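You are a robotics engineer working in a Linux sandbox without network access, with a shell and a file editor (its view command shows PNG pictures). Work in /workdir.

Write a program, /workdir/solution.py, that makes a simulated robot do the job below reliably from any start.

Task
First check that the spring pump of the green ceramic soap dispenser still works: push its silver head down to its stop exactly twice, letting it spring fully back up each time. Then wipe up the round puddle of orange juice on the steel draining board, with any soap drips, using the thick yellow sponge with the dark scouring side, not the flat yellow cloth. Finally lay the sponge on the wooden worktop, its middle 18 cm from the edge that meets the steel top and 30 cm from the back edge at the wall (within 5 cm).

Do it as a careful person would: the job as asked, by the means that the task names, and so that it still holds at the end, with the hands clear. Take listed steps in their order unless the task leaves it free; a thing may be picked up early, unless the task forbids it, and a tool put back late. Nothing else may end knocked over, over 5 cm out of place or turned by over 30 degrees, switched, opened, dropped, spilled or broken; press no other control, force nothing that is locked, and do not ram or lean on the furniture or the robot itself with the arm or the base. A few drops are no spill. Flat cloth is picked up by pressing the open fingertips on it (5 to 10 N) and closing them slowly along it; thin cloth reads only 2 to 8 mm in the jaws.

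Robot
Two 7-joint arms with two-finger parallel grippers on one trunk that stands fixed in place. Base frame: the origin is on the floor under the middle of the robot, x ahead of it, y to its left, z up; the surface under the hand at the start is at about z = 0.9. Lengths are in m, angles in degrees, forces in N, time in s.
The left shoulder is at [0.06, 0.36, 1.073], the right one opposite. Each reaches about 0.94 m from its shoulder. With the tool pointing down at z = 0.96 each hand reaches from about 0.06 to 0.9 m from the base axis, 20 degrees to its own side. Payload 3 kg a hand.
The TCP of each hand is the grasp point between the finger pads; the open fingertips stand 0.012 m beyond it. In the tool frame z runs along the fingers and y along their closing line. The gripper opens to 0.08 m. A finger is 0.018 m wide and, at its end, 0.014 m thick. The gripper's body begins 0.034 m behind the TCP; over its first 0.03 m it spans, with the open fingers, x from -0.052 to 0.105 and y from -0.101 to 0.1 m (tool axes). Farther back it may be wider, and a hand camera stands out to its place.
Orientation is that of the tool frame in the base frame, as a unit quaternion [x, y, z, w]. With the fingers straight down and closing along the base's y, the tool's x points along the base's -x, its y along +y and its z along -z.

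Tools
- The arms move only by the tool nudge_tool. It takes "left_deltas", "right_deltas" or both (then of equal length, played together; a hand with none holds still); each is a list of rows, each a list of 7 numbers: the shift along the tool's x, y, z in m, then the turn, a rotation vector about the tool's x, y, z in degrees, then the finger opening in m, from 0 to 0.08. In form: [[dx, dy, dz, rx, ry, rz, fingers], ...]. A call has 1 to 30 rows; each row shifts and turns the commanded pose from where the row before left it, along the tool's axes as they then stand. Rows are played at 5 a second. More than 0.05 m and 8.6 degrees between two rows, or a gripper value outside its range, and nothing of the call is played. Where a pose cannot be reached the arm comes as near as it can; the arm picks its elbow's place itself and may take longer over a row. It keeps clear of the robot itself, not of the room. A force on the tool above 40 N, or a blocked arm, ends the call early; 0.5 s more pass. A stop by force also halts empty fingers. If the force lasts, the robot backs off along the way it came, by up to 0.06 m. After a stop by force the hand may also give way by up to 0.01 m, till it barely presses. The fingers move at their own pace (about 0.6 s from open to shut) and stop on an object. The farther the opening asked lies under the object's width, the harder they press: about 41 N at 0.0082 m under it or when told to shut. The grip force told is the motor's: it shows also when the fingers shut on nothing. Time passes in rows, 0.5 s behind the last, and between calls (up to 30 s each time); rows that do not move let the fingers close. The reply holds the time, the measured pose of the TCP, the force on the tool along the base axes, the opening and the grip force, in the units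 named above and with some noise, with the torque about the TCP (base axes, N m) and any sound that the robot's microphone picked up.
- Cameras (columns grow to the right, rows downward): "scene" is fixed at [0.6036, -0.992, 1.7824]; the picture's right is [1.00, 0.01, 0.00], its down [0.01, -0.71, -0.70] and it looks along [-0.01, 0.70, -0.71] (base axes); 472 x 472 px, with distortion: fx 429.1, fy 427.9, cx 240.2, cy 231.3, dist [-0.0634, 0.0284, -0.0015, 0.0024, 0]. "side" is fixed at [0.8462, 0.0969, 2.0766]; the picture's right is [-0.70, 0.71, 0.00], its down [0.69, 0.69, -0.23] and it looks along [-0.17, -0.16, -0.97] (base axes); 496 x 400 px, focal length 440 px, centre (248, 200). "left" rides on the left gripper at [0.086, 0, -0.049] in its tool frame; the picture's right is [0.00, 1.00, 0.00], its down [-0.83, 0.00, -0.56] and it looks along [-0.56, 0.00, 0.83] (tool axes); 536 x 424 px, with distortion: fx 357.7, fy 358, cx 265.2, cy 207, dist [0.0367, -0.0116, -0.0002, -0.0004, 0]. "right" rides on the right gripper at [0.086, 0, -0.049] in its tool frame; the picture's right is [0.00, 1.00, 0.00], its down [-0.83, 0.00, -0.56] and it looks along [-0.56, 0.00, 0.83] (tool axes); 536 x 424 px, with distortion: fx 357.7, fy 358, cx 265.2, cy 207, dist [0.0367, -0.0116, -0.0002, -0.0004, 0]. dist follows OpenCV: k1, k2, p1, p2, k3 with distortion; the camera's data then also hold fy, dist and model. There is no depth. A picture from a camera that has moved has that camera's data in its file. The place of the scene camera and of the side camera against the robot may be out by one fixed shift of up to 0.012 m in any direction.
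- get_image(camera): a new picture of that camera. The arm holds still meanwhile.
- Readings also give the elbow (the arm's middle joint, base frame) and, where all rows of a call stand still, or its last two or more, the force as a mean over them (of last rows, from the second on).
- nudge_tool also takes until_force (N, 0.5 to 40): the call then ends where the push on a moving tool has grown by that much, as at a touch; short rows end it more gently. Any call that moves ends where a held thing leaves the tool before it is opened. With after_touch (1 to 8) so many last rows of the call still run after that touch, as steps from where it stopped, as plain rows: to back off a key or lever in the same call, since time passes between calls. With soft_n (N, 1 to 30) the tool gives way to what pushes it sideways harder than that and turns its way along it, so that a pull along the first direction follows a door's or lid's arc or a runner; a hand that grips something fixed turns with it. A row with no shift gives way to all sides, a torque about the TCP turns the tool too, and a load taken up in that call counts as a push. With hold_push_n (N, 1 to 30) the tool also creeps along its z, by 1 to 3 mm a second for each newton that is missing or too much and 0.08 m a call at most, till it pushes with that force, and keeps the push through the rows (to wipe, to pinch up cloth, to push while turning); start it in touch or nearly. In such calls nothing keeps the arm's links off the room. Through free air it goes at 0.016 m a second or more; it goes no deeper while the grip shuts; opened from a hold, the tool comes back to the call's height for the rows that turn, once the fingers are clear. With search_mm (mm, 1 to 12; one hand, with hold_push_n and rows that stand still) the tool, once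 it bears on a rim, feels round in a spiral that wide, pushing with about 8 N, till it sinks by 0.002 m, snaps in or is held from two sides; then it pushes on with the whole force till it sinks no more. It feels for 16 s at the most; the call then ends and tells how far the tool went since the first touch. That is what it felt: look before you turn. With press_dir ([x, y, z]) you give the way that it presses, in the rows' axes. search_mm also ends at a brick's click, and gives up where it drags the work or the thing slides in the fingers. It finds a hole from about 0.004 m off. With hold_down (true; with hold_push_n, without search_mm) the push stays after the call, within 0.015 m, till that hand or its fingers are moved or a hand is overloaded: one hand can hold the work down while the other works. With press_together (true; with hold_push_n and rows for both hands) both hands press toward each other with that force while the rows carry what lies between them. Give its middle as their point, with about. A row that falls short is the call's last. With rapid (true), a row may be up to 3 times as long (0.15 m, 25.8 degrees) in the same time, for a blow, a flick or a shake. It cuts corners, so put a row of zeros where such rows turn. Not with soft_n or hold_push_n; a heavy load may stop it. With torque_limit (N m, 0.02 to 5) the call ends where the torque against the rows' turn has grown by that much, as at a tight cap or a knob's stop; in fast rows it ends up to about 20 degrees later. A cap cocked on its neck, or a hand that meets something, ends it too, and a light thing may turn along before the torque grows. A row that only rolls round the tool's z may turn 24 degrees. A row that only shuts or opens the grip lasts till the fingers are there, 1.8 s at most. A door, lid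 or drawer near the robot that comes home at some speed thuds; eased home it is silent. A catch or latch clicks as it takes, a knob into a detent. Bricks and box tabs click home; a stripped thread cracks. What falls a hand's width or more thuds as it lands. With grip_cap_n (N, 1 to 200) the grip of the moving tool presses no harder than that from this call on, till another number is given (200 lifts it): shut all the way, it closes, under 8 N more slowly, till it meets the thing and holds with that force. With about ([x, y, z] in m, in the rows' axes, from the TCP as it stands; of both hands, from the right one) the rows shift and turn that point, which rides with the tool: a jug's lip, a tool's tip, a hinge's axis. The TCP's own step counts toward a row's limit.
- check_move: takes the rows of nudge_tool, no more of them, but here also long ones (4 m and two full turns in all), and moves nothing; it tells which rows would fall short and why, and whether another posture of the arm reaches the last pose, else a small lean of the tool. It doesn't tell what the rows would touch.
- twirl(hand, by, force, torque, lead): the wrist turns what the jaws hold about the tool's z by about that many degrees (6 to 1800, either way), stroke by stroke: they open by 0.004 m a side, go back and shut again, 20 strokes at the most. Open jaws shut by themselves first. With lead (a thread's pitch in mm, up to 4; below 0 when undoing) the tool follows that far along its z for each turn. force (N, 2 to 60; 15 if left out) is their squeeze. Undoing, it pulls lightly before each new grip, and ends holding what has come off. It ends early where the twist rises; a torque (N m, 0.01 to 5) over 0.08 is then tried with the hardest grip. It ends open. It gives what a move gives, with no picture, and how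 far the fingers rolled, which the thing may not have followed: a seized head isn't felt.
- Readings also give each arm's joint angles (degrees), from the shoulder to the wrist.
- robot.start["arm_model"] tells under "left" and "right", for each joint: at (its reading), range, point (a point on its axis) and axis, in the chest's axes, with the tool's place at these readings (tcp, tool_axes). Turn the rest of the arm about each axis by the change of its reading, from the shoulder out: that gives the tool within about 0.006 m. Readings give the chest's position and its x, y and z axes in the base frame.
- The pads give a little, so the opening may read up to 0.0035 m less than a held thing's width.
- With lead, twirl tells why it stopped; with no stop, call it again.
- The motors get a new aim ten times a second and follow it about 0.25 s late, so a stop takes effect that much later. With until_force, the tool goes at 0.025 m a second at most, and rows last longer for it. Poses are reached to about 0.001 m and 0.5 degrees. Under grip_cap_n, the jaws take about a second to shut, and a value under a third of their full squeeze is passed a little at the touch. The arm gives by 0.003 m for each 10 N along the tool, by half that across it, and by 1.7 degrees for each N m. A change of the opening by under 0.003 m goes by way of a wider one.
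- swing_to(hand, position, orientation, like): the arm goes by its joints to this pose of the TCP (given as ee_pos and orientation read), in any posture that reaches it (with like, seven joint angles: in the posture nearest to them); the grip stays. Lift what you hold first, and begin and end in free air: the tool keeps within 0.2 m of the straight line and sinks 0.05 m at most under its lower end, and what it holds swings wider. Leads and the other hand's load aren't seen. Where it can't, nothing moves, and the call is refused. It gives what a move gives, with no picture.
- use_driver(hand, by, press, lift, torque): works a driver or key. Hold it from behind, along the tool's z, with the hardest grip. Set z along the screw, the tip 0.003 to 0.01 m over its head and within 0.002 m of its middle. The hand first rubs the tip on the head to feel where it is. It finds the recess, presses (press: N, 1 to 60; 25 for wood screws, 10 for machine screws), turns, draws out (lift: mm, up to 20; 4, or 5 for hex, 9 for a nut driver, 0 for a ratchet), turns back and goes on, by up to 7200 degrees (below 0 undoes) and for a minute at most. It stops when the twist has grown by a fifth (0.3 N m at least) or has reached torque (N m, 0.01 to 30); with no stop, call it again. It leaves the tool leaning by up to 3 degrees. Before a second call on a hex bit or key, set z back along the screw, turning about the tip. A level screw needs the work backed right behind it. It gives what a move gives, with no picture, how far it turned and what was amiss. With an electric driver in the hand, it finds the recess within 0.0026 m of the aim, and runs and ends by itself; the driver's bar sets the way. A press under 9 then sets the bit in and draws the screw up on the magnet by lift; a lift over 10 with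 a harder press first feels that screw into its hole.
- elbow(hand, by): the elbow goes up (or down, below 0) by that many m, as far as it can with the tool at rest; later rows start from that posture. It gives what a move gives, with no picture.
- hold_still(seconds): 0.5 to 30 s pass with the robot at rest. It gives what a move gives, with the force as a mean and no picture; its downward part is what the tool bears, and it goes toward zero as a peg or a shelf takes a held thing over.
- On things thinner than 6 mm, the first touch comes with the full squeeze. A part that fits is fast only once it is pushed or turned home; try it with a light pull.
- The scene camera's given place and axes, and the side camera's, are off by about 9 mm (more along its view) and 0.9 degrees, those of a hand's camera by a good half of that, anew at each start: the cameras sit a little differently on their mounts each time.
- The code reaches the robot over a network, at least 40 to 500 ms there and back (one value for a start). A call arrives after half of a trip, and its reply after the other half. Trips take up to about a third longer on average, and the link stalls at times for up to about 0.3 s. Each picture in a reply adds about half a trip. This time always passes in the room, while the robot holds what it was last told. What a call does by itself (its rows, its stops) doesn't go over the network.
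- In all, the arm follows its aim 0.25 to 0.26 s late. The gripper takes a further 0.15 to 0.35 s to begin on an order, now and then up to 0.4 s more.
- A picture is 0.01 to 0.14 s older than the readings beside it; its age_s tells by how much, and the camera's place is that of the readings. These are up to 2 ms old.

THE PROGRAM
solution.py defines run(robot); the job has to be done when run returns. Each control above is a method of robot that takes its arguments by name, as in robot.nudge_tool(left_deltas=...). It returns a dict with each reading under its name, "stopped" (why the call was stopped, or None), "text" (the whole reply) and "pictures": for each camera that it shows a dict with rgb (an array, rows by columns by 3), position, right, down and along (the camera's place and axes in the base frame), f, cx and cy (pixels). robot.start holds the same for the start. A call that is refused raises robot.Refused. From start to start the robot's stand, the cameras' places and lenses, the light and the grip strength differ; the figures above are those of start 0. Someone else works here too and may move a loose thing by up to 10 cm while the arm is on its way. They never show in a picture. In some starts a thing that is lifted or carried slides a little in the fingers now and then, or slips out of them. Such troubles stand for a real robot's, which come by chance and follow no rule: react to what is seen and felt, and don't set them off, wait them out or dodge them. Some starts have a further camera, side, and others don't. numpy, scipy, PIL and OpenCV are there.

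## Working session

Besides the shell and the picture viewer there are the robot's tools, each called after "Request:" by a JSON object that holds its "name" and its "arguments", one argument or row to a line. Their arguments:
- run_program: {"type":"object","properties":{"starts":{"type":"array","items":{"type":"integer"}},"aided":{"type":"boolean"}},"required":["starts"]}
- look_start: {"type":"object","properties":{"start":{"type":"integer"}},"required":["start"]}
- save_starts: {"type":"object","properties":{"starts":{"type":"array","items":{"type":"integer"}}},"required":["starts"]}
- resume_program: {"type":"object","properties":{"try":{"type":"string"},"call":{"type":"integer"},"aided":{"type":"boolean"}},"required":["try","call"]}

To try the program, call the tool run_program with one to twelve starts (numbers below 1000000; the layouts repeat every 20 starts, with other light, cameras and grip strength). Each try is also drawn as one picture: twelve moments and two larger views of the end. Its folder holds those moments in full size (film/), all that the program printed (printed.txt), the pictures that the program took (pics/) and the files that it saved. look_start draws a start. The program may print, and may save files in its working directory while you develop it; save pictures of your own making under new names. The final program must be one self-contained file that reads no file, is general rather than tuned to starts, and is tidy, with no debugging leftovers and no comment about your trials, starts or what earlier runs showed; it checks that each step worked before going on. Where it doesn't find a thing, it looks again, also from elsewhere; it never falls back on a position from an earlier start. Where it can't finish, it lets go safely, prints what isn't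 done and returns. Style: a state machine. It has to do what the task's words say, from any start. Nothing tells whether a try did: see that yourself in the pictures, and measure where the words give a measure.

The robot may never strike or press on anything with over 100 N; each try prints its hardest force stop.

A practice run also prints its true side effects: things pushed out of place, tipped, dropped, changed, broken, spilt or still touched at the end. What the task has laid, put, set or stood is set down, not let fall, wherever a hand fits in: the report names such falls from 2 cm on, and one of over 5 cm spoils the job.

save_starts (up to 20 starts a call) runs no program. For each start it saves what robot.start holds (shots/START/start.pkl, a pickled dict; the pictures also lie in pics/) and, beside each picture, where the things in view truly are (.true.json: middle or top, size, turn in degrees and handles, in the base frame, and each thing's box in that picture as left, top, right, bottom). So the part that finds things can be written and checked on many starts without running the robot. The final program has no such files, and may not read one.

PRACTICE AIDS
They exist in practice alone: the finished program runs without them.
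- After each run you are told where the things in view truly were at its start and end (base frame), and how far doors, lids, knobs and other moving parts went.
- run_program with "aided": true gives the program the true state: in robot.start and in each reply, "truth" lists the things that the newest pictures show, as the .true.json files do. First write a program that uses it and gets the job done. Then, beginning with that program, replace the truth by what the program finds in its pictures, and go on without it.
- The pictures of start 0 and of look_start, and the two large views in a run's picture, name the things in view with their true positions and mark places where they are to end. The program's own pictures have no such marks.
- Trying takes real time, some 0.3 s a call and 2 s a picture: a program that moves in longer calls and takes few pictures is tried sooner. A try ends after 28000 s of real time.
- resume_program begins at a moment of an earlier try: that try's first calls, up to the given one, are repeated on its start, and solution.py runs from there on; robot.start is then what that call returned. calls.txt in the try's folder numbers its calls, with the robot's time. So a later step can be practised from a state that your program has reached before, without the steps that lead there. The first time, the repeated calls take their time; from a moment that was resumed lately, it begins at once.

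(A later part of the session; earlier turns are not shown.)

```bash
cd /workdir; python3 -c "
import json,pickle,glob
for i in range(20):
    s=pickle.load(open(f'shots/{i}/start.pkl','rb'))
    print(i,s['left_ee_pos'],s['right_ee_pos'],list(s['pictures']), s['pictures']['scene']['position'], s['pictures']['scene']['rgb'].shape)
    seen={}
    for f in glob.glob(f'shots/{i}/pics/*.true.json'):
        d=json.load(open(f))
        L=d if isinstance(d,list) else d.get('things',d)
        for t in (L if isinstance(L,list) else [dict(name=k,**v) for k,v in L.items()]):
            seen[t['name']]={k:v for k,v in t.items() if k not in('name','box')}
    for k,v in sorted(seen.items()): print('    ',k,v)
"
```

```text
0 [0.4751, 0.249, 1.3265] [0.4539, -0.1713, 1.3311] ['scene', 'right', 'left', 'side'] [ 0.6036 -0.992   1.7824] (472, 472, 3)
     narrow wooden worktop {'top': [0.62, -0.43, 0.9], 'size': [0.4, 0.54], 'yaw': -90.0}
     scouring sponge {'centre': [0.857, 0.203, 0.924], 'corners': [[0.888, 0.161, 0.905], [0.886, 0.246, 0.933], [0.825, 0.244, 0.914], [0.828, 0.159, 0.933]], 'top_z': 0.945}
     soap dispenser {'centre': [0.595, 0.02, 0.96], 'size': [0.076, 0.076, 0.126], 'yaw': -90.0, 'tilt': 0, 'foot_top_z': [0.897, 1.023]}
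     soap pump {'centre': [0.58, 0.02, 1.053], 'handles': [[0.595, 0.02, 1.062]], 'moves': 'slides', 'axis': [0.0, 0.0, -1.0], 'now': -0.0, 'shut_open': [0.0, 0.016]}
     tap spout {'centre': [0.748, 0.548, 1.173], 'handles': [[0.693, 0.509, 1.234]], 'moves': 'turns', 'axis': [0.0, 0.0, 1.0], 'pivot': [0.79, 0.578, 0.99], 'now': 35.1, 'shut_open': [35.0, -45.0]}
     tumbler {'centre': [0.52, -0.36, 0.946], 'size': [0.08, 0.078, 0.092], 'yaw': -90.0, 'tilt': 0, 'foot_top_z': [0.9, 0.992]}
1 [0.5274, 0.1877, 1.2522] [0.4786, -0.274, 1.2457] ['scene', 'right', 'left', 'side'] [ 0.6344 -1.0941  1.6979] (472, 472, 3)
     bottle cap {'centre': [0.813, 0.464, 1.07], 'size': [0.029, 0.029, 0.021], 'yaw': -43.0, 'tilt': 0, 'foot_top_z': [1.059, 1.08]}
     dish brush {'centre': [0.61, -0.51, 0.92], 'size': [0.25, 0.05, 0.039], 'yaw': -78.0, 'tilt': 0, 'foot_top_z': [0.9, 0.939], 'handles': [[0.596, -0.447, 0.913]]}
     mug {'centre': [0.43, -0.57, 0.947], 'size': [0.116, 0.078, 0.095], 'yaw': 150.0, 'tilt': 0, 'foot_top_z': [0.9, 0.995], 'handles': [[0.384, -0.543, 0.955]]}
     narrow wooden worktop {'top': [0.57, -0.48, 0.9], 'size': [0.4, 0.54], 'yaw': -90.0}
     scouring sponge {'centre': [0.807, 0.153, 0.924], 'corners': [[0.838, 0.111, 0.905], [0.836, 0.196, 0.933], [0.775, 0.194, 0.914], [0.778, 0.109, 0.933]], 'top_z': 0.945}
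     soap dispenser {'centre': [0.545, -0.03, 0.96], 'size': [0.076, 0.076, 0.126], 'yaw': -90.0, 'tilt': 0, 'foot_top_z': [0.897, 1.023]}
     soap pump {'centre': [0.53, -0.03, 1.053], 'handles': [[0.545, -0.03, 1.062]], 'moves': 'slides', 'axis': [0.0, 0.0, -1.0], 'now': -0.0, 'shut_open': [0.0, 0.016]}
     sponge cloth {'centre': [0.747, 0.129, 0.899], 'corners': [[0.841, 0.035, 0.9], [0.841, 0.224, 0.9], [0.652, 0.223, 0.891], [0.651, 0.035, 0.9]], 'top_z': 0.9}
     tap spout {'centre': [0.698, 0.498, 1.173], 'handles': [[0.643, 0.459, 1.234]], 'moves': 'turns', 'axis': [0.0, 0.0, 1.0], 'pivot': [0.74, 0.528, 0.99], 'now': 35.1, 'shut_open': [35.0, -45.0]}
     tumbler {'centre': [0.47, -0.41, 0.946], 'size': [0.08, 0.078, 0.092], 'yaw': -90.0, 'tilt': 0, 'foot_top_z': [0.9, 0.992]}
2 [0.4811, 0.2619, 1.2648] [0.446, -0.1908, 1.3402] ['scene', 'right', 'left', 'side'] [ 0.6159 -1.2441  2.0202] (472, 472, 3)
     narrow wooden worktop {'top': [0.57, -0.43, 0.9], 'size': [0.4, 0.54], 'yaw': -90.0}
     scouring sponge {'centre': [0.807, 0.203, 0.924], 'corners': [[0.838, 0.161, 0.905], [0.836, 0.246, 0.933], [0.775, 0.244, 0.914], [0.778, 0.159, 0.933]], 'top_z': 0.945}
     soap dispenser {'centre': [0.545, 0.02, 0.96], 'size': [0.076, 0.076, 0.126], 'yaw': -90.0, 'tilt': 0, 'foot_top_z': [0.897, 1.023]}
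     soap pump {'centre': [0.53, 0.02, 1.053], 'handles': [[0.545, 0.02, 1.062]], 'moves': 'slides', 'axis': [0.0, 0.0, -1.0], 'now': -0.0, 'shut_open': [0.0, 0.016]}
     tap spout {'centre': [0.698, 0.548, 1.173], 'handles': [[0.643, 0.509, 1.234]], 'moves': 'turns', 'axis': [0.0, 0.0, 1.0], 'pivot': [0.74, 0.578, 0.99], 'now': 35.1, 'shut_open': [35.0, -45.0]}
     tumbler {'centre': [0.47, -0.36, 0.946], 'size': [0.08, 0.078, 0.092], 'yaw': -90.0, 'tilt': 0, 'foot_top_z': [0.9, 0.992]}
3 [0.5913, 0.2121, 1.2661] [0.4633, -0.1439, 1.3441] ['scene', 'right', 'left', 'side'] [ 0.3643 -1.0056  1.7467] (472, 472, 3)
     bottle cap {'centre': [0.863, 0.514, 1.07], 'size': [0.029, 0.029, 0.021], 'yaw': -43.0, 'tilt': 0, 'foot_top_z': [1.059, 1.08]}
     narrow wooden worktop {'top': [0.62, -0.43, 0.9], 'size': [0.4, 0.54], 'yaw': -90.0}
     scouring sponge {'centre': [0.857, 0.203, 0.924], 'corners': [[0.888, 0.161, 0.905], [0.886, 0.246, 0.933], [0.825, 0.244, 0.914], [0.828, 0.159, 0.933]], 'top_z': 0.945}
     soap dispenser {'centre': [0.595, 0.02, 0.96], 'size': [0.076, 0.076, 0.126], 'yaw': -90.0, 'tilt': 0, 'foot_top_z': [0.897, 1.023]}
     soap pump {'centre': [0.58, 0.02, 1.053], 'handles': [[0.595, 0.02, 1.062]], 'moves': 'slides', 'axis': [0.0, 0.0, -1.0], 'now': -0.0, 'shut_open': [0.0, 0.016]}
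     sponge cloth {'centre': [0.797, 0.179, 0.899], 'corners': [[0.891, 0.085, 0.9], [0.891, 0.274, 0.9], [0.702, 0.273, 0.891], [0.701, 0.085, 0.9]], 'top_z': 0.9}
     tap spout {'centre': [0.748, 0.548, 1.173], 'handles': [[0.693, 0.509, 1.234]], 'moves': 'turns', 'axis': [0.0, 0.0, 1.0], 'pivot': [0.79, 0.578, 0.99], 'now': 35.1, 'shut_open': [35.0, -45.0]}
4 [0.6324, 0.2872, 1.2609] [0.4552, -0.2573, 1.2624] ['scene', 'right', 'left', 'side'] [ 0.1355 -0.9947  1.7446] (472, 472, 3)
     bottle cap {'centre': [0.845, 0.524, 1.064], 'size': [0.029, 0.029, 0.021], 'yaw': -52.0, 'tilt': 0, 'foot_top_z': [1.053, 1.074]}
     dish soap bottle {'centre': [0.845, 0.524, 0.984], 'size': [0.064, 0.049, 0.174], 'yaw': -52.0, 'tilt': 0, 'foot_top_z': [0.897, 1.071]}
     narrow wooden worktop {'top': [0.57, -0.48, 0.9], 'size': [0.4, 0.54], 'yaw': -90.0}
     scouring sponge {'centre': [0.807, 0.153, 0.924], 'corners': [[0.838, 0.111, 0.905], [0.836, 0.196, 0.933], [0.775, 0.194, 0.914], [0.778, 0.109, 0.933]], 'top_z': 0.945}
     soap dispenser {'centre': [0.545, -0.03, 0.96], 'size': [0.076, 0.076, 0.126], 'yaw': -90.0, 'tilt': 0, 'foot_top_z': [0.897, 1.023]}
     soap pump {'centre': [0.53, -0.03, 1.053], 'handles': [[0.545, -0.03, 1.062]], 'moves': 'slides', 'axis': [0.0, 0.0, -1.0], 'now': -0.0, 'shut_open': [0.0, 0.016]}
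     sponge cloth {'centre': [0.747, 0.129, 0.899], 'corners': [[0.841, 0.035, 0.9], [0.841, 0.224, 0.9], [0.652, 0.223, 0.891], [0.651, 0.035, 0.9]], 'top_z': 0.9}
     tap mixer knob {'centre': [0.74, 0.593, 0.96], 'handles': [[0.74, 0.593, 0.96]], 'moves': 'turns', 'axis': [0.0, -1.0, 0.0], 'pivot': [0.74, 0.58, 0.96], 'now': 0.0, 'shut_open': [0.0, 60.0]}
     tap spout {'centre': [0.698, 0.498, 1.173], 'handles': [[0.643, 0.459, 1.234]], 'moves': 'turns', 'axis': [0.0, 0.0, 1.0], 'pivot': [0.74, 0.528, 0.99], 'now': 35.1, 'shut_open': [35.0, -45.0]}
     tumbler {'centre': [0.47, -0.41, 0.946], 'size': [0.08, 0.078, 0.092], 'yaw': -90.0, 'tilt': 0, 'foot_top_z': [0.9, 0.992]}
5 [0.4357, 0.2135, 1.3486] [0.5797, -0.2962, 1.2944] ['scene', 'right', 'left', 'side'] [0.8655 0.6244 2.1546] (472, 472, 3)
     dish brush {'centre': [0.61, -0.46, 0.92], 'size': [0.25, 0.05, 0.039], 'yaw': -78.0, 'tilt': 0, 'foot_top_z': [0.9, 0.939], 'handles': [[0.596, -0.397, 0.913]]}
     glass cleaner spray trigger {'centre': [0.818, -0.528, 1.125], 'handles': [[0.822, -0.522, 1.12]], 'moves': 'turns', 'axis': [-0.87, 0.5, 0.0], 'pivot': [0.816, -0.532, 1.148], 'now': -0.0, 'shut_open': [0.0, 20.0]}
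     mug {'centre': [0.43, -0.52, 0.947], 'size': [0.116, 0.078, 0.095], 'yaw': 150.0, 'tilt': 0, 'foot_top_z': [0.9, 0.995], 'handles': [[0.383, -0.493, 0.955]]}
     narrow wooden worktop {'top': [0.57, -0.43, 0.9], 'size': [0.4, 0.54], 'yaw': -90.0}
     scouring sponge {'centre': [0.807, 0.203, 0.924], 'corners': [[0.838, 0.161, 0.905], [0.836, 0.246, 0.933], [0.775, 0.244, 0.914], [0.778, 0.159, 0.933]], 'top_z': 0.945}
     soap pump {'centre': [0.53, 0.02, 1.053], 'handles': [[0.545, 0.02, 1.062]], 'moves': 'slides', 'axis': [0.0, 0.0, -1.0], 'now': -0.0, 'shut_open': [0.0, 0.016]}
     tumbler {'centre': [0.47, -0.36, 0.946], 'size': [0.08, 0.078, 0.092], 'yaw': -90.0, 'tilt': 0, 'foot_top_z': [0.9, 0.992]}
6 [0.6123, 0.2739, 1.2899] [0.5361, -0.1913, 1.3201] ['scene', 'right', 'left', 'side'] [ 0.239  -1.0359  1.6455] (472, 472, 3)
     bottle cap {'centre': [0.864, 0.513, 1.07], 'size': [0.029, 0.029, 0.021], 'yaw': -43.0, 'tilt': 0, 'foot_top_z': [1.059, 1.08]}
     narrow wooden worktop {'top': [0.62, -0.43, 0.9], 'size': [0.4, 0.54], 'yaw': -90.0}
     scouring sponge {'centre': [0.857, 0.203, 0.924], 'corners': [[0.888, 0.161, 0.905], [0.886, 0.246, 0.933], [0.825, 0.244, 0.914], [0.828, 0.159, 0.933]], 'top_z': 0.945}
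     soap dispenser {'centre': [0.595, 0.02, 0.96], 'size': [0.076, 0.076, 0.126], 'yaw': -90.0, 'tilt': 0, 'foot_top_z': [0.897, 1.023]}
     soap pump {'centre': [0.58, 0.02, 1.053], 'handles': [[0.595, 0.02, 1.062]], 'moves': 'slides', 'axis': [0.0, 0.0, -1.0], 'now': -0.0, 'shut_open': [0.0, 0.016]}
     sponge cloth {'centre': [0.797, 0.179, 0.899], 'corners': [[0.892, 0.085, 0.9], [0.892, 0.274, 0.9], [0.702, 0.273, 0.891], [0.702, 0.085, 0.9]], 'top_z': 0.9}
     tap spout {'centre': [0.748, 0.548, 1.173], 'handles': [[0.693, 0.509, 1.234]], 'moves': 'turns', 'axis': [0.0, 0.0, 1.0], 'pivot': [0.79, 0.577, 0.99], 'now': 35.1, 'shut_open': [35.0, -45.0]}
     tumbler {'centre': [0.52, -0.36, 0.946], 'size': [0.08, 0.078, 0.092], 'yaw': -90.0, 'tilt': 0, 'foot_top_z': [0.9, 0.992]}
7 [0.5042, 0.188, 1.3388] [0.5005, -0.2853, 1.2776] ['scene', 'right', 'left', 'side'] [ 0.6576 -1.6039  2.27  ] (472, 472, 3)
     mug {'centre': [0.43, -0.57, 0.947], 'size': [0.116, 0.078, 0.095], 'yaw': 150.0, 'tilt': 0, 'foot_top_z': [0.9, 0.995], 'handles': [[0.384, -0.543, 0.955]]}
     narrow wooden worktop {'top': [0.57, -0.48, 0.9], 'size': [0.4, 0.54], 'yaw': -90.0}
     scouring sponge {'centre': [0.807, 0.153, 0.924], 'corners': [[0.838, 0.111, 0.905], [0.836, 0.196, 0.933], [0.775, 0.194, 0.914], [0.778, 0.109, 0.933]], 'top_z': 0.945}
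     soap dispenser {'centre': [0.545, -0.03, 0.96], 'size': [0.076, 0.076, 0.126], 'yaw': -90.0, 'tilt': 0, 'foot_top_z': [0.897, 1.023]}
     soap pump {'centre': [0.53, -0.03, 1.053], 'handles': [[0.545, -0.03, 1.062]], 'moves': 'slides', 'axis': [0.0, 0.0, -1.0], 'now': -0.0, 'shut_open': [0.0, 0.016]}
     tap spout {'centre': [0.698, 0.498, 1.173], 'handles': [[0.643, 0.459, 1.234]], 'moves': 'turns', 'axis': [0.0, 0.0, 1.0], 'pivot': [0.74, 0.528, 0.99], 'now': 35.1, 'shut_open': [35.0, -45.0]}
     tumbler {'centre': [0.47, -0.41, 0.946], 'size': [0.08, 0.078, 0.092], 'yaw': -90.0, 'tilt': 0, 'foot_top_z': [0.9, 0.992]}
8 [0.6011, 0.2528, 1.263] [0.5258, -0.2457, 1.2564] ['scene', 'right', 'left', 'side'] [ 0.7453 -0.9732  1.7574] (472, 472, 3)
     bottle cap {'centre': [0.846, 0.574, 1.064], 'size': [0.029, 0.029, 0.021], 'yaw': -52.0, 'tilt': 0, 'foot_top_z': [1.053, 1.074]}
     dish brush {'centre': [0.61, -0.46, 0.92], 'size': [0.25, 0.05, 0.039], 'yaw': -78.0, 'tilt': 0, 'foot_top_z': [0.9, 0.939], 'handles': [[0.596, -0.397, 0.913]]}
     dish soap bottle {'centre': [0.814, 0.513, 0.987], 'size': [0.082, 0.051, 0.18], 'yaw': -43.0, 'tilt': 0, 'foot_top_z': [0.897, 1.077]}
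     mug {'centre': [0.43, -0.52, 0.947], 'size': [0.116, 0.078, 0.095], 'yaw': 150.0, 'tilt': 0, 'foot_top_z': [0.9, 0.995], 'handles': [[0.383, -0.493, 0.955]]}
     narrow wooden worktop {'top': [0.57, -0.43, 0.9], 'size': [0.4, 0.54], 'yaw': -90.0}
     scouring sponge {'centre': [0.807, 0.203, 0.924], 'corners': [[0.838, 0.161, 0.905], [0.836, 0.246, 0.933], [0.775, 0.244, 0.914], [0.778, 0.159, 0.933]], 'top_z': 0.945}
     soap dispenser {'centre': [0.545, 0.02, 0.96], 'size': [0.076, 0.076, 0.126], 'yaw': -90.0, 'tilt': 0, 'foot_top_z': [0.897, 1.023]}
     soap pump {'centre': [0.53, 0.02, 1.053], 'handles': [[0.545, 0.02, 1.062]], 'moves': 'slides', 'axis': [0.0, 0.0, -1.0], 'now': -0.0, 'shut_open': [0.0, 0.016]}
     sponge cloth {'centre': [0.747, 0.179, 0.899], 'corners': [[0.842, 0.085, 0.9], [0.842, 0.274, 0.9], [0.652, 0.273, 0.891], [0.652, 0.085, 0.9]], 'top_z': 0.9}
     tap spout {'centre': [0.698, 0.548, 1.173], 'handles': [[0.643, 0.509, 1.234]], 'moves': 'turns', 'axis': [0.0, 0.0, 1.0], 'pivot': [0.74, 0.577, 0.99], 'now': 35.1, 'shut_open': [35.0, -45.0]}
     tumbler {'centre': [0.47, -0.36, 0.946], 'size': [0.08, 0.078, 0.092], 'yaw': -90.0, 'tilt': 0, 'foot_top_z': [0.9, 0.992]}
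9 [0.5863, 0.2894, 1.3015] [0.5792, -0.2322, 1.2629] ['scene', 'right', 'left', 'side'] [ 0.8718 -0.8557  1.8528] (472, 472, 3)
     bottle cap {'centre': [0.864, 0.513, 1.07], 'size': [0.029, 0.029, 0.021], 'yaw': -43.0, 'tilt': 0, 'foot_top_z': [1.059, 1.08]}
     dish brush {'centre': [0.66, -0.46, 0.92], 'size': [0.25, 0.05, 0.039], 'yaw': -78.0, 'tilt': 0, 'foot_top_z': [0.9, 0.939], 'handles': [[0.646, -0.397, 0.913]]}
     glass cleaner spray trigger {'centre': [0.868, -0.528, 1.125], 'handles': [[0.872, -0.523, 1.12]], 'moves': 'turns', 'axis': [-0.87, 0.5, 0.0], 'pivot': [0.866, -0.532, 1.148], 'now': -0.0, 'shut_open': [0.0, 20.0]}
     mug {'centre': [0.48, -0.52, 0.947], 'size': [0.116, 0.078, 0.095], 'yaw': 150.0, 'tilt': 0, 'foot_top_z': [0.9, 0.995], 'handles': [[0.433, -0.493, 0.955]]}
     narrow wooden worktop {'top': [0.62, -0.43, 0.9], 'size': [0.4, 0.54], 'yaw': -90.0}
     scouring sponge {'centre': [0.857, 0.203, 0.924], 'corners': [[0.888, 0.161, 0.905], [0.886, 0.246, 0.933], [0.825, 0.244, 0.914], [0.828, 0.159, 0.933]], 'top_z': 0.945}
     soap dispenser {'centre': [0.595, 0.02, 0.96], 'size': [0.076, 0.076, 0.126], 'yaw': -90.0, 'tilt': 0, 'foot_top_z': [0.897, 1.023]}
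     soap pump {'centre': [0.58, 0.02, 1.053], 'handles': [[0.595, 0.02, 1.062]], 'moves': 'slides', 'axis': [0.0, 0.0, -1.0], 'now': -0.0, 'shut_open': [0.0, 0.016]}
     tap spout {'centre': [0.748, 0.548, 1.173], 'handles': [[0.693, 0.509, 1.234]], 'moves': 'turns', 'axis': [0.0, 0.0, 1.0], 'pivot': [0.79, 0.577, 0.99], 'now': 35.1, 'shut_open': [35.0, -45.0]}
     tumbler {'centre': [0.52, -0.36, 0.946], 'size': [0.08, 0.078, 0.092], 'yaw': -90.0, 'tilt': 0, 'foot_top_z': [0.9, 0.992]}
10 [0.589, 0.1861, 1.2813] [0.544, -0.2168, 1.3294] ['scene', 'right', 'left', 'side'] [ 0.7581 -0.8932  1.8865] (472, 472, 3)
     bottle cap {'centre': [0.814, 0.463, 1.07], 'size': [0.029, 0.029, 0.021], 'yaw': -43.0, 'tilt': 0, 'foot_top_z': [1.059, 1.08]}
     narrow wooden worktop {'top': [0.57, -0.48, 0.9], 'size': [0.4, 0.54], 'yaw': -90.0}
     scouring sponge {'centre': [0.807, 0.153, 0.924], 'corners': [[0.838, 0.111, 0.905], [0.836, 0.196, 0.933], [0.775, 0.194, 0.914], [0.778, 0.109, 0.933]], 'top_z': 0.945}
     soap dispenser {'centre': [0.545, -0.03, 0.96], 'size': [0.076, 0.076, 0.126], 'yaw': -90.0, 'tilt': 0, 'foot_top_z': [0.897, 1.023]}
     soap pump {'centre': [0.53, -0.03, 1.053], 'handles': [[0.545, -0.03, 1.062]], 'moves': 'slides', 'axis': [0.0, 0.0, -1.0], 'now': -0.0, 'shut_open': [0.0, 0.016]}
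     sponge cloth {'centre': [0.747, 0.129, 0.899], 'corners': [[0.842, 0.035, 0.9], [0.842, 0.224, 0.9], [0.652, 0.223, 0.891], [0.651, 0.035, 0.9]], 'top_z': 0.9}
     tap spout {'centre': [0.698, 0.498, 1.173], 'handles': [[0.643, 0.459, 1.234]], 'moves': 'turns', 'axis': [0.0, 0.0, 1.0], 'pivot': [0.74, 0.527, 0.99], 'now': 35.1, 'shut_open': [35.0, -45.0]}
     tumbler {'centre': [0.47, -0.41, 0.946], 'size': [0.08, 0.078, 0.092], 'yaw': -90.0, 'tilt': 0, 'foot_top_z': [0.9, 0.992]}
11 [0.6025, 0.3266, 1.2807] [0.4885, -0.1853, 1.2684] ['scene', 'right', 'left', 'side'] [ 0.7502 -0.7557  1.9664] (472, 472, 3)
     bottle cap {'centre': [0.845, 0.574, 1.064], 'size': [0.029, 0.029, 0.021], 'yaw': -52.0, 'tilt': 0, 'foot_top_z': [1.053, 1.074]}
     dish soap bottle {'centre': [0.813, 0.514, 0.987], 'size': [0.082, 0.051, 0.18], 'yaw': -43.0, 'tilt': 0, 'foot_top_z': [0.897, 1.077]}
     narrow wooden worktop {'top': [0.57, -0.43, 0.9], 'size': [0.4, 0.54], 'yaw': -90.0}
     scouring sponge {'centre': [0.807, 0.203, 0.924], 'corners': [[0.838, 0.161, 0.905], [0.836, 0.246, 0.933], [0.775, 0.244, 0.914], [0.778, 0.159, 0.933]], 'top_z': 0.945}
     soap dispenser {'centre': [0.545, 0.02, 0.96], 'size': [0.076, 0.076, 0.126], 'yaw': -90.0, 'tilt': 0, 'foot_top_z': [0.897, 1.023]}
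     soap pump {'centre': [0.53, 0.02, 1.053], 'handles': [[0.545, 0.02, 1.062]], 'moves': 'slides', 'axis': [0.0, 0.0, -1.0], 'now': -0.0, 'shut_open': [0.0, 0.016]}
     sponge cloth {'centre': [0.747, 0.179, 0.899], 'corners': [[0.841, 0.085, 0.9], [0.841, 0.274, 0.9], [0.652, 0.273, 0.891], [0.651, 0.085, 0.9]], 'top_z': 0.9}
     tap lever {'centre': [0.74, 0.637, 1.007], 'handles': [[0.74, 0.637, 1.02]], 'moves': 'turns', 'axis': [-1.0, 0.0, 0.0], 'pivot': [0.74, 0.637, 0.96], 'now': 0.0, 'shut_open': [0.0, 32.0]}
     tap spout {'centre': [0.698, 0.548, 1.173], 'handles': [[0.643, 0.509, 1.234]], 'moves': 'turns', 'axis': [0.0, 0.0, 1.0], 'pivot': [0.74, 0.578, 0.99], 'now': 35.1, 'shut_open': [35.0, -45.0]}
     tumbler {'centre': [0.47, -0.36, 0.946], 'size': [0.08, 0.078, 0.092], 'yaw': -90.0, 'tilt': 0, 'foot_top_z': [0.9, 0.992]}
12 [0.5123, 0.1996, 1.2595] [0.4871, -0.2406, 1.2568] ['scene', 'right', 'left', 'side'] [ 0.7278 -1.0672  1.705 ] (472, 472, 3)
     bottle cap {'centre': [0.814, 0.463, 1.07], 'size': [0.029, 0.029, 0.021], 'yaw': -43.0, 'tilt': 0, 'foot_top_z': [1.059, 1.08]}
     narrow wooden worktop {'top': [0.57, -0.48, 0.9], 'size': [0.4, 0.54], 'yaw': -90.0}
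     scouring sponge {'centre': [0.807, 0.153, 0.924], 'corners': [[0.838, 0.111, 0.905], [0.836, 0.196, 0.933], [0.775, 0.194, 0.914], [0.778, 0.109, 0.933]], 'top_z': 0.945}
     soap dispenser {'centre': [0.545, -0.03, 0.96], 'size': [0.076, 0.076, 0.126], 'yaw': -90.0, 'tilt': 0, 'foot_top_z': [0.897, 1.023]}
     soap pump {'centre': [0.53, -0.03, 1.053], 'handles': [[0.545, -0.03, 1.062]], 'moves': 'slides', 'axis': [0.0, 0.0, -1.0], 'now': -0.0, 'shut_open': [0.0, 0.016]}
     sponge cloth {'centre': [0.747, 0.129, 0.899], 'corners': [[0.842, 0.035, 0.9], [0.842, 0.224, 0.9], [0.652, 0.223, 0.891], [0.651, 0.035, 0.9]], 'top_z': 0.9}
     tap spout {'centre': [0.698, 0.498, 1.173], 'handles': [[0.643, 0.459, 1.234]], 'moves': 'turns', 'axis': [0.0, 0.0, 1.0], 'pivot': [0.74, 0.527, 0.99], 'now': 35.1, 'shut_open': [35.0, -45.0]}
     tumbler {'centre': [0.47, -0.41, 0.946], 'size': [0.08, 0.078, 0.092], 'yaw': -90.0, 'tilt': 0, 'foot_top_z': [0.9, 0.992]}
13 [0.5657, 0.187, 1.2453] [0.4566, -0.1639, 1.2869] ['scene', 'right', 'left', 'side'] [ 0.613  -1.0163  1.7445] (472, 472, 3)
     bottle cap {'centre': [0.813, 0.514, 1.07], 'size': [0.029, 0.029, 0.021], 'yaw': -43.0, 'tilt': 0, 'foot_top_z': [1.059, 1.08]}
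     narrow wooden worktop {'top': [0.57, -0.43, 0.9], 'size': [0.4, 0.54], 'yaw': -90.0}
     scouring sponge {'centre': [0.807, 0.203, 0.924], 'corners': [[0.838, 0.161, 0.905], [0.836, 0.246, 0.933], [0.775, 0.244, 0.914], [0.778, 0.159, 0.933]], 'top_z': 0.945}
     soap dispenser {'centre': [0.545, 0.02, 0.96], 'size': [0.076, 0.076, 0.126], 'yaw': -90.0, 'tilt': 0, 'foot_top_z': [0.897, 1.023]}
     soap pump {'centre': [0.53, 0.02, 1.053], 'handles': [[0.545, 0.02, 1.062]], 'moves': 'slides', 'axis': [0.0, 0.0, -1.0], 'now': -0.0, 'shut_open': [0.0, 0.016]}
     sponge cloth {'centre': [0.747, 0.179, 0.899], 'corners': [[0.841, 0.085, 0.9], [0.841, 0.274, 0.9], [0.652, 0.273, 0.891], [0.651, 0.085, 0.9]], 'top_z': 0.9}
     tap spout {'centre': [0.698, 0.548, 1.173], 'handles': [[0.643, 0.509, 1.234]], 'moves': 'turns', 'axis': [0.0, 0.0, 1.0], 'pivot': [0.74, 0.578, 0.99], 'now': 35.1, 'shut_open': [35.0, -45.0]}
     tumbler {'centre': [0.47, -0.36, 0.946], 'size': [0.08, 0.078, 0.092], 'yaw': -90.0, 'tilt': 0, 'foot_top_z': [0.9, 0.992]}
14 [0.5086, 0.1785, 1.275] [0.6034, -0.3329, 1.2535] ['scene', 'right', 'left', 'side'] [0.8083 0.3126 1.933 ] (472, 472, 3)
     dish brush {'centre': [0.61, -0.51, 0.92], 'size': [0.25, 0.05, 0.039], 'yaw': -78.0, 'tilt': 0, 'foot_top_z': [0.9, 0.939], 'handles': [[0.596, -0.447, 0.913]]}
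     glass cleaner spray {'centre': [0.8, -0.61, 1.035], 'size': [0.111, 0.058, 0.27], 'yaw': -120.0, 'tilt': 0, 'foot_top_z': [0.9, 1.17]}
     glass cleaner spray trigger {'centre': [0.818, -0.578, 1.125], 'handles': [[0.822, -0.572, 1.12]], 'moves': 'turns', 'axis': [-0.87, 0.5, 0.0], 'pivot': [0.816, -0.582, 1.148], 'now': -0.0, 'shut_open': [0.0, 20.0]}
     mug {'centre': [0.43, -0.57, 0.947], 'size': [0.116, 0.078, 0.095], 'yaw': 150.0, 'tilt': 0, 'foot_top_z': [0.9, 0.995], 'handles': [[0.384, -0.543, 0.955]]}
     narrow wooden worktop {'top': [0.57, -0.48, 0.9], 'size': [0.4, 0.54], 'yaw': -90.0}
     scouring sponge {'centre': [0.807, 0.153, 0.924], 'corners': [[0.838, 0.111, 0.905], [0.836, 0.196, 0.933], [0.775, 0.194, 0.914], [0.778, 0.109, 0.933]], 'top_z': 0.945}
     sink plug {'centre': [0.825, -0.325, 0.915], 'size': [0.049, 0.049, 0.031], 'yaw': -90.0, 'tilt': 0, 'foot_top_z': [0.9, 0.931]}
     soap dispenser {'centre': [0.545, -0.03, 0.96], 'size': [0.076, 0.076, 0.126], 'yaw': -90.0, 'tilt': 0, 'foot_top_z': [0.897, 1.023]}
     soap pump {'centre': [0.53, -0.03, 1.053], 'handles': [[0.545, -0.03, 1.062]], 'moves': 'slides', 'axis': [0.0, 0.0, -1.0], 'now': -0.0, 'shut_open': [0.0, 0.016]}
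     sponge cloth {'centre': [0.747, 0.129, 0.899], 'corners': [[0.841, 0.035, 0.9], [0.841, 0.224, 0.9], [0.652, 0.223, 0.891], [0.651, 0.035, 0.9]], 'top_z': 0.9}
     tap spout {'centre': [0.698, 0.498, 1.173], 'handles': [[0.643, 0.459, 1.234]], 'moves': 'turns', 'axis': [0.0, 0.0, 1.0], 'pivot': [0.74, 0.528, 0.99], 'now': 35.1, 'shut_open': [35.0, -45.0]}
     tumbler {'centre': [0.47, -0.41, 0.946], 'size': [0.08, 0.078, 0.092], 'yaw': -90.0, 'tilt': 0, 'foot_top_z': [0.9, 0.992]}
15 [0.5107, 0.2791, 1.2673] [0.462, -0.1482, 1.3348] ['scene', 'right', 'left', 'side'] [ 0.417  -1.3632  1.8606] (472, 472, 3)
     bottle cap {'centre': [0.813, 0.514, 1.07], 'size': [0.029, 0.029, 0.021], 'yaw': -43.0, 'tilt': 0, 'foot_top_z': [1.059, 1.08]}
     narrow wooden worktop {'top': [0.57, -0.43, 0.9], 'size': [0.4, 0.54], 'yaw': -90.0}
     scouring sponge {'centre': [0.807, 0.203, 0.924], 'corners': [[0.838, 0.161, 0.905], [0.836, 0.246, 0.933], [0.775, 0.244, 0.914], [0.778, 0.159, 0.933]], 'top_z': 0.945}
     soap dispenser {'centre': [0.545, 0.02, 0.96], 'size': [0.076, 0.076, 0.126], 'yaw': -90.0, 'tilt': 0, 'foot_top_z': [0.897, 1.023]}
     soap pump {'centre': [0.53, 0.02, 1.053], 'handles': [[0.545, 0.02, 1.062]], 'moves': 'slides', 'axis': [0.0, 0.0, -1.0], 'now': -0.0, 'shut_open': [0.0, 0.016]}
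     sponge cloth {'centre': [0.747, 0.179, 0.899], 'corners': [[0.841, 0.085, 0.9], [0.841, 0.274, 0.9], [0.652, 0.273, 0.891], [0.651, 0.085, 0.9]], 'top_z': 0.9}
     tap spout {'centre': [0.698, 0.548, 1.173], 'handles': [[0.643, 0.509, 1.234]], 'moves': 'turns', 'axis': [0.0, 0.0, 1.0], 'pivot': [0.74, 0.578, 0.99], 'now': 35.1, 'shut_open': [35.0, -45.0]}
16 [0.4721, 0.1117, 1.2907] [0.4849, -0.2039, 1.257] ['scene', 'right', 'left', 'side'] [ 0.2273 -1.0986  1.648 ] (472, 472, 3)
     narrow wooden worktop {'top': [0.57, -0.48, 0.9], 'size': [0.4, 0.54], 'yaw': -90.0}
     scouring sponge {'centre': [0.807, 0.153, 0.924], 'corners': [[0.838, 0.111, 0.905], [0.836, 0.196, 0.933], [0.775, 0.194, 0.914], [0.778, 0.109, 0.933]], 'top_z': 0.945}
     soap dispenser {'centre': [0.545, -0.03, 0.96], 'size': [0.076, 0.076, 0.126], 'yaw': -90.0, 'tilt': 0, 'foot_top_z': [0.897, 1.023]}
     soap pump {'centre': [0.53, -0.03, 1.053], 'handles': [[0.545, -0.03, 1.062]], 'moves': 'slides', 'axis': [0.0, 0.0, -1.0], 'now': -0.0, 'shut_open': [0.0, 0.016]}
     tumbler {'centre': [0.47, -0.41, 0.946], 'size': [0.08, 0.078, 0.092], 'yaw': -90.0, 'tilt': 0, 'foot_top_z': [0.9, 0.992]}
17 [0.546, 0.2403, 1.3421] [0.5887, -0.2536, 1.2898] ['scene', 'right', 'left', 'side'] [ 0.7761 -0.9092  1.8176] (472, 472, 3)
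     dish brush {'centre': [0.61, -0.46, 0.92], 'size': [0.25, 0.05, 0.039], 'yaw': -78.0, 'tilt': 0, 'foot_top_z': [0.9, 0.939], 'handles': [[0.596, -0.397, 0.913]]}
     glass cleaner spray trigger {'centre': [0.818, -0.528, 1.125], 'handles': [[0.822, -0.522, 1.12]], 'moves': 'turns', 'axis': [-0.87, 0.5, 0.0], 'pivot': [0.816, -0.532, 1.148], 'now': -0.0, 'shut_open': [0.0, 20.0]}
     narrow wooden worktop {'top': [0.57, -0.43, 0.9], 'size': [0.4, 0.54], 'yaw': -90.0}
     scouring sponge {'centre': [0.807, 0.203, 0.924], 'corners': [[0.838, 0.161, 0.905], [0.836, 0.246, 0.933], [0.775, 0.244, 0.914], [0.778, 0.159, 0.933]], 'top_z': 0.945}
     sink plug {'centre': [0.825, -0.275, 0.915], 'size': [0.049, 0.049, 0.031], 'yaw': -90.0, 'tilt': 0, 'foot_top_z': [0.9, 0.931]}
     soap dispenser {'centre': [0.545, 0.02, 0.96], 'size': [0.076, 0.076, 0.126], 'yaw': -90.0, 'tilt': 0, 'foot_top_z': [0.897, 1.023]}
     soap pump {'centre': [0.53, 0.02, 1.053], 'handles': [[0.545, 0.02, 1.062]], 'moves': 'slides', 'axis': [0.0, 0.0, -1.0], 'now': -0.0, 'shut_open': [0.0, 0.016]}
     tap spout {'centre': [0.698, 0.548, 1.173], 'handles': [[0.643, 0.509, 1.234]], 'moves': 'turns', 'axis': [0.0, 0.0, 1.0], 'pivot': [0.74, 0.577, 0.99], 'now': 35.1, 'shut_open': [35.0, -45.0]}
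     tumbler {'centre': [0.47, -0.36, 0.946], 'size': [0.08, 0.078, 0.092], 'yaw': -90.0, 'tilt': 0, 'foot_top_z': [0.9, 0.992]}
18 [0.4681, 0.1275, 1.2726] [0.4512, -0.1782, 1.3497] ['scene', 'right', 'left', 'side'] [ 0.142  -0.8002  1.9272] (472, 472, 3)
     narrow wooden worktop {'top': [0.57, -0.48, 0.9], 'size': [0.4, 0.54], 'yaw': -90.0}
     scouring sponge {'centre': [0.807, 0.153, 0.924], 'corners': [[0.838, 0.111, 0.905], [0.836, 0.196, 0.933], [0.775, 0.194, 0.914], [0.778, 0.109, 0.933]], 'top_z': 0.945}
     soap dispenser {'centre': [0.545, -0.03, 0.96], 'size': [0.076, 0.076, 0.126], 'yaw': -90.0, 'tilt': 0, 'foot_top_z': [0.897, 1.023]}
     soap pump {'centre': [0.53, -0.03, 1.053], 'handles': [[0.545, -0.03, 1.062]], 'moves': 'slides', 'axis': [0.0, 0.0, -1.0], 'now': -0.0, 'shut_open': [0.0, 0.016]}
19 [0.4266, 0.2314, 1.3314] [0.4753, -0.2118, 1.3448] ['scene', 'right', 'left', 'side'] [ 0.3566 -0.9566  1.8146] (472, 472, 3)
     narrow wooden worktop {'top': [0.57, -0.43, 0.9], 'size': [0.4, 0.54], 'yaw': -90.0}
     scouring sponge {'centre': [0.807, 0.203, 0.924], 'corners': [[0.838, 0.161, 0.905], [0.836, 0.246, 0.933], [0.775, 0.244, 0.914], [0.778, 0.159, 0.933]], 'top_z': 0.945}
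     soap pump {'centre': [0.53, 0.02, 1.053], 'handles': [[0.545, 0.02, 1.062]], 'moves': 'slides', 'axis': [0.0, 0.0, -1.0], 'now': -0.0, 'shut_open': [0.0, 0.016]}
     tap spout {'centre': [0.698, 0.548, 1.173], 'handles': [[0.643, 0.509, 1.234]], 'moves': 'turns', 'axis': [0.0, 0.0, 1.0], 'pivot': [0.74, 0.578, 0.99], 'now': 35.1, 'shut_open': [35.0, -45.0]}
     tumbler {'centre': [0.47, -0.36, 0.946], 'size': [0.08, 0.078, 0.092], 'yaw': -90.0, 'tilt': 0, 'foot_top_z': [0.9, 0.992]}
```

```bash
cd /workdir; mkdir -p view; python3 -c "
import pickle,cv2,numpy as np
for cam in ['scene','left','right','side']:
    ims=[]
    for i in range(20):
        s=pickle.load(open(f'shots/{i}/start.pkl','rb'))
        im=s['pictures'][cam]['rgb'][:,:,::-1].copy()
        cv2.putText(im,str(i),(5,25),0,0.9,(0,255,0),2)
        ims.append(im)
    print(cam,set(i.shape for i in ims))
    h,w=ims[0].shape[:2]
    ims=[cv2.resize(i,(w,h)) for i in ims]
    for k in range(2):
        sub=ims[k*10:k*10+10]+[ims[0]*0]*2
        cv2.imwrite(f'view/{cam}_{k}.png',np.vstack([np.hstack(sub[r*4:r*4+4]) for r in range(3)]))
"
```

```text
scene {(472, 472, 3)}
left {(424, 536, 3)}
right {(424, 536, 3)}
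side {(400, 496, 3)}
```

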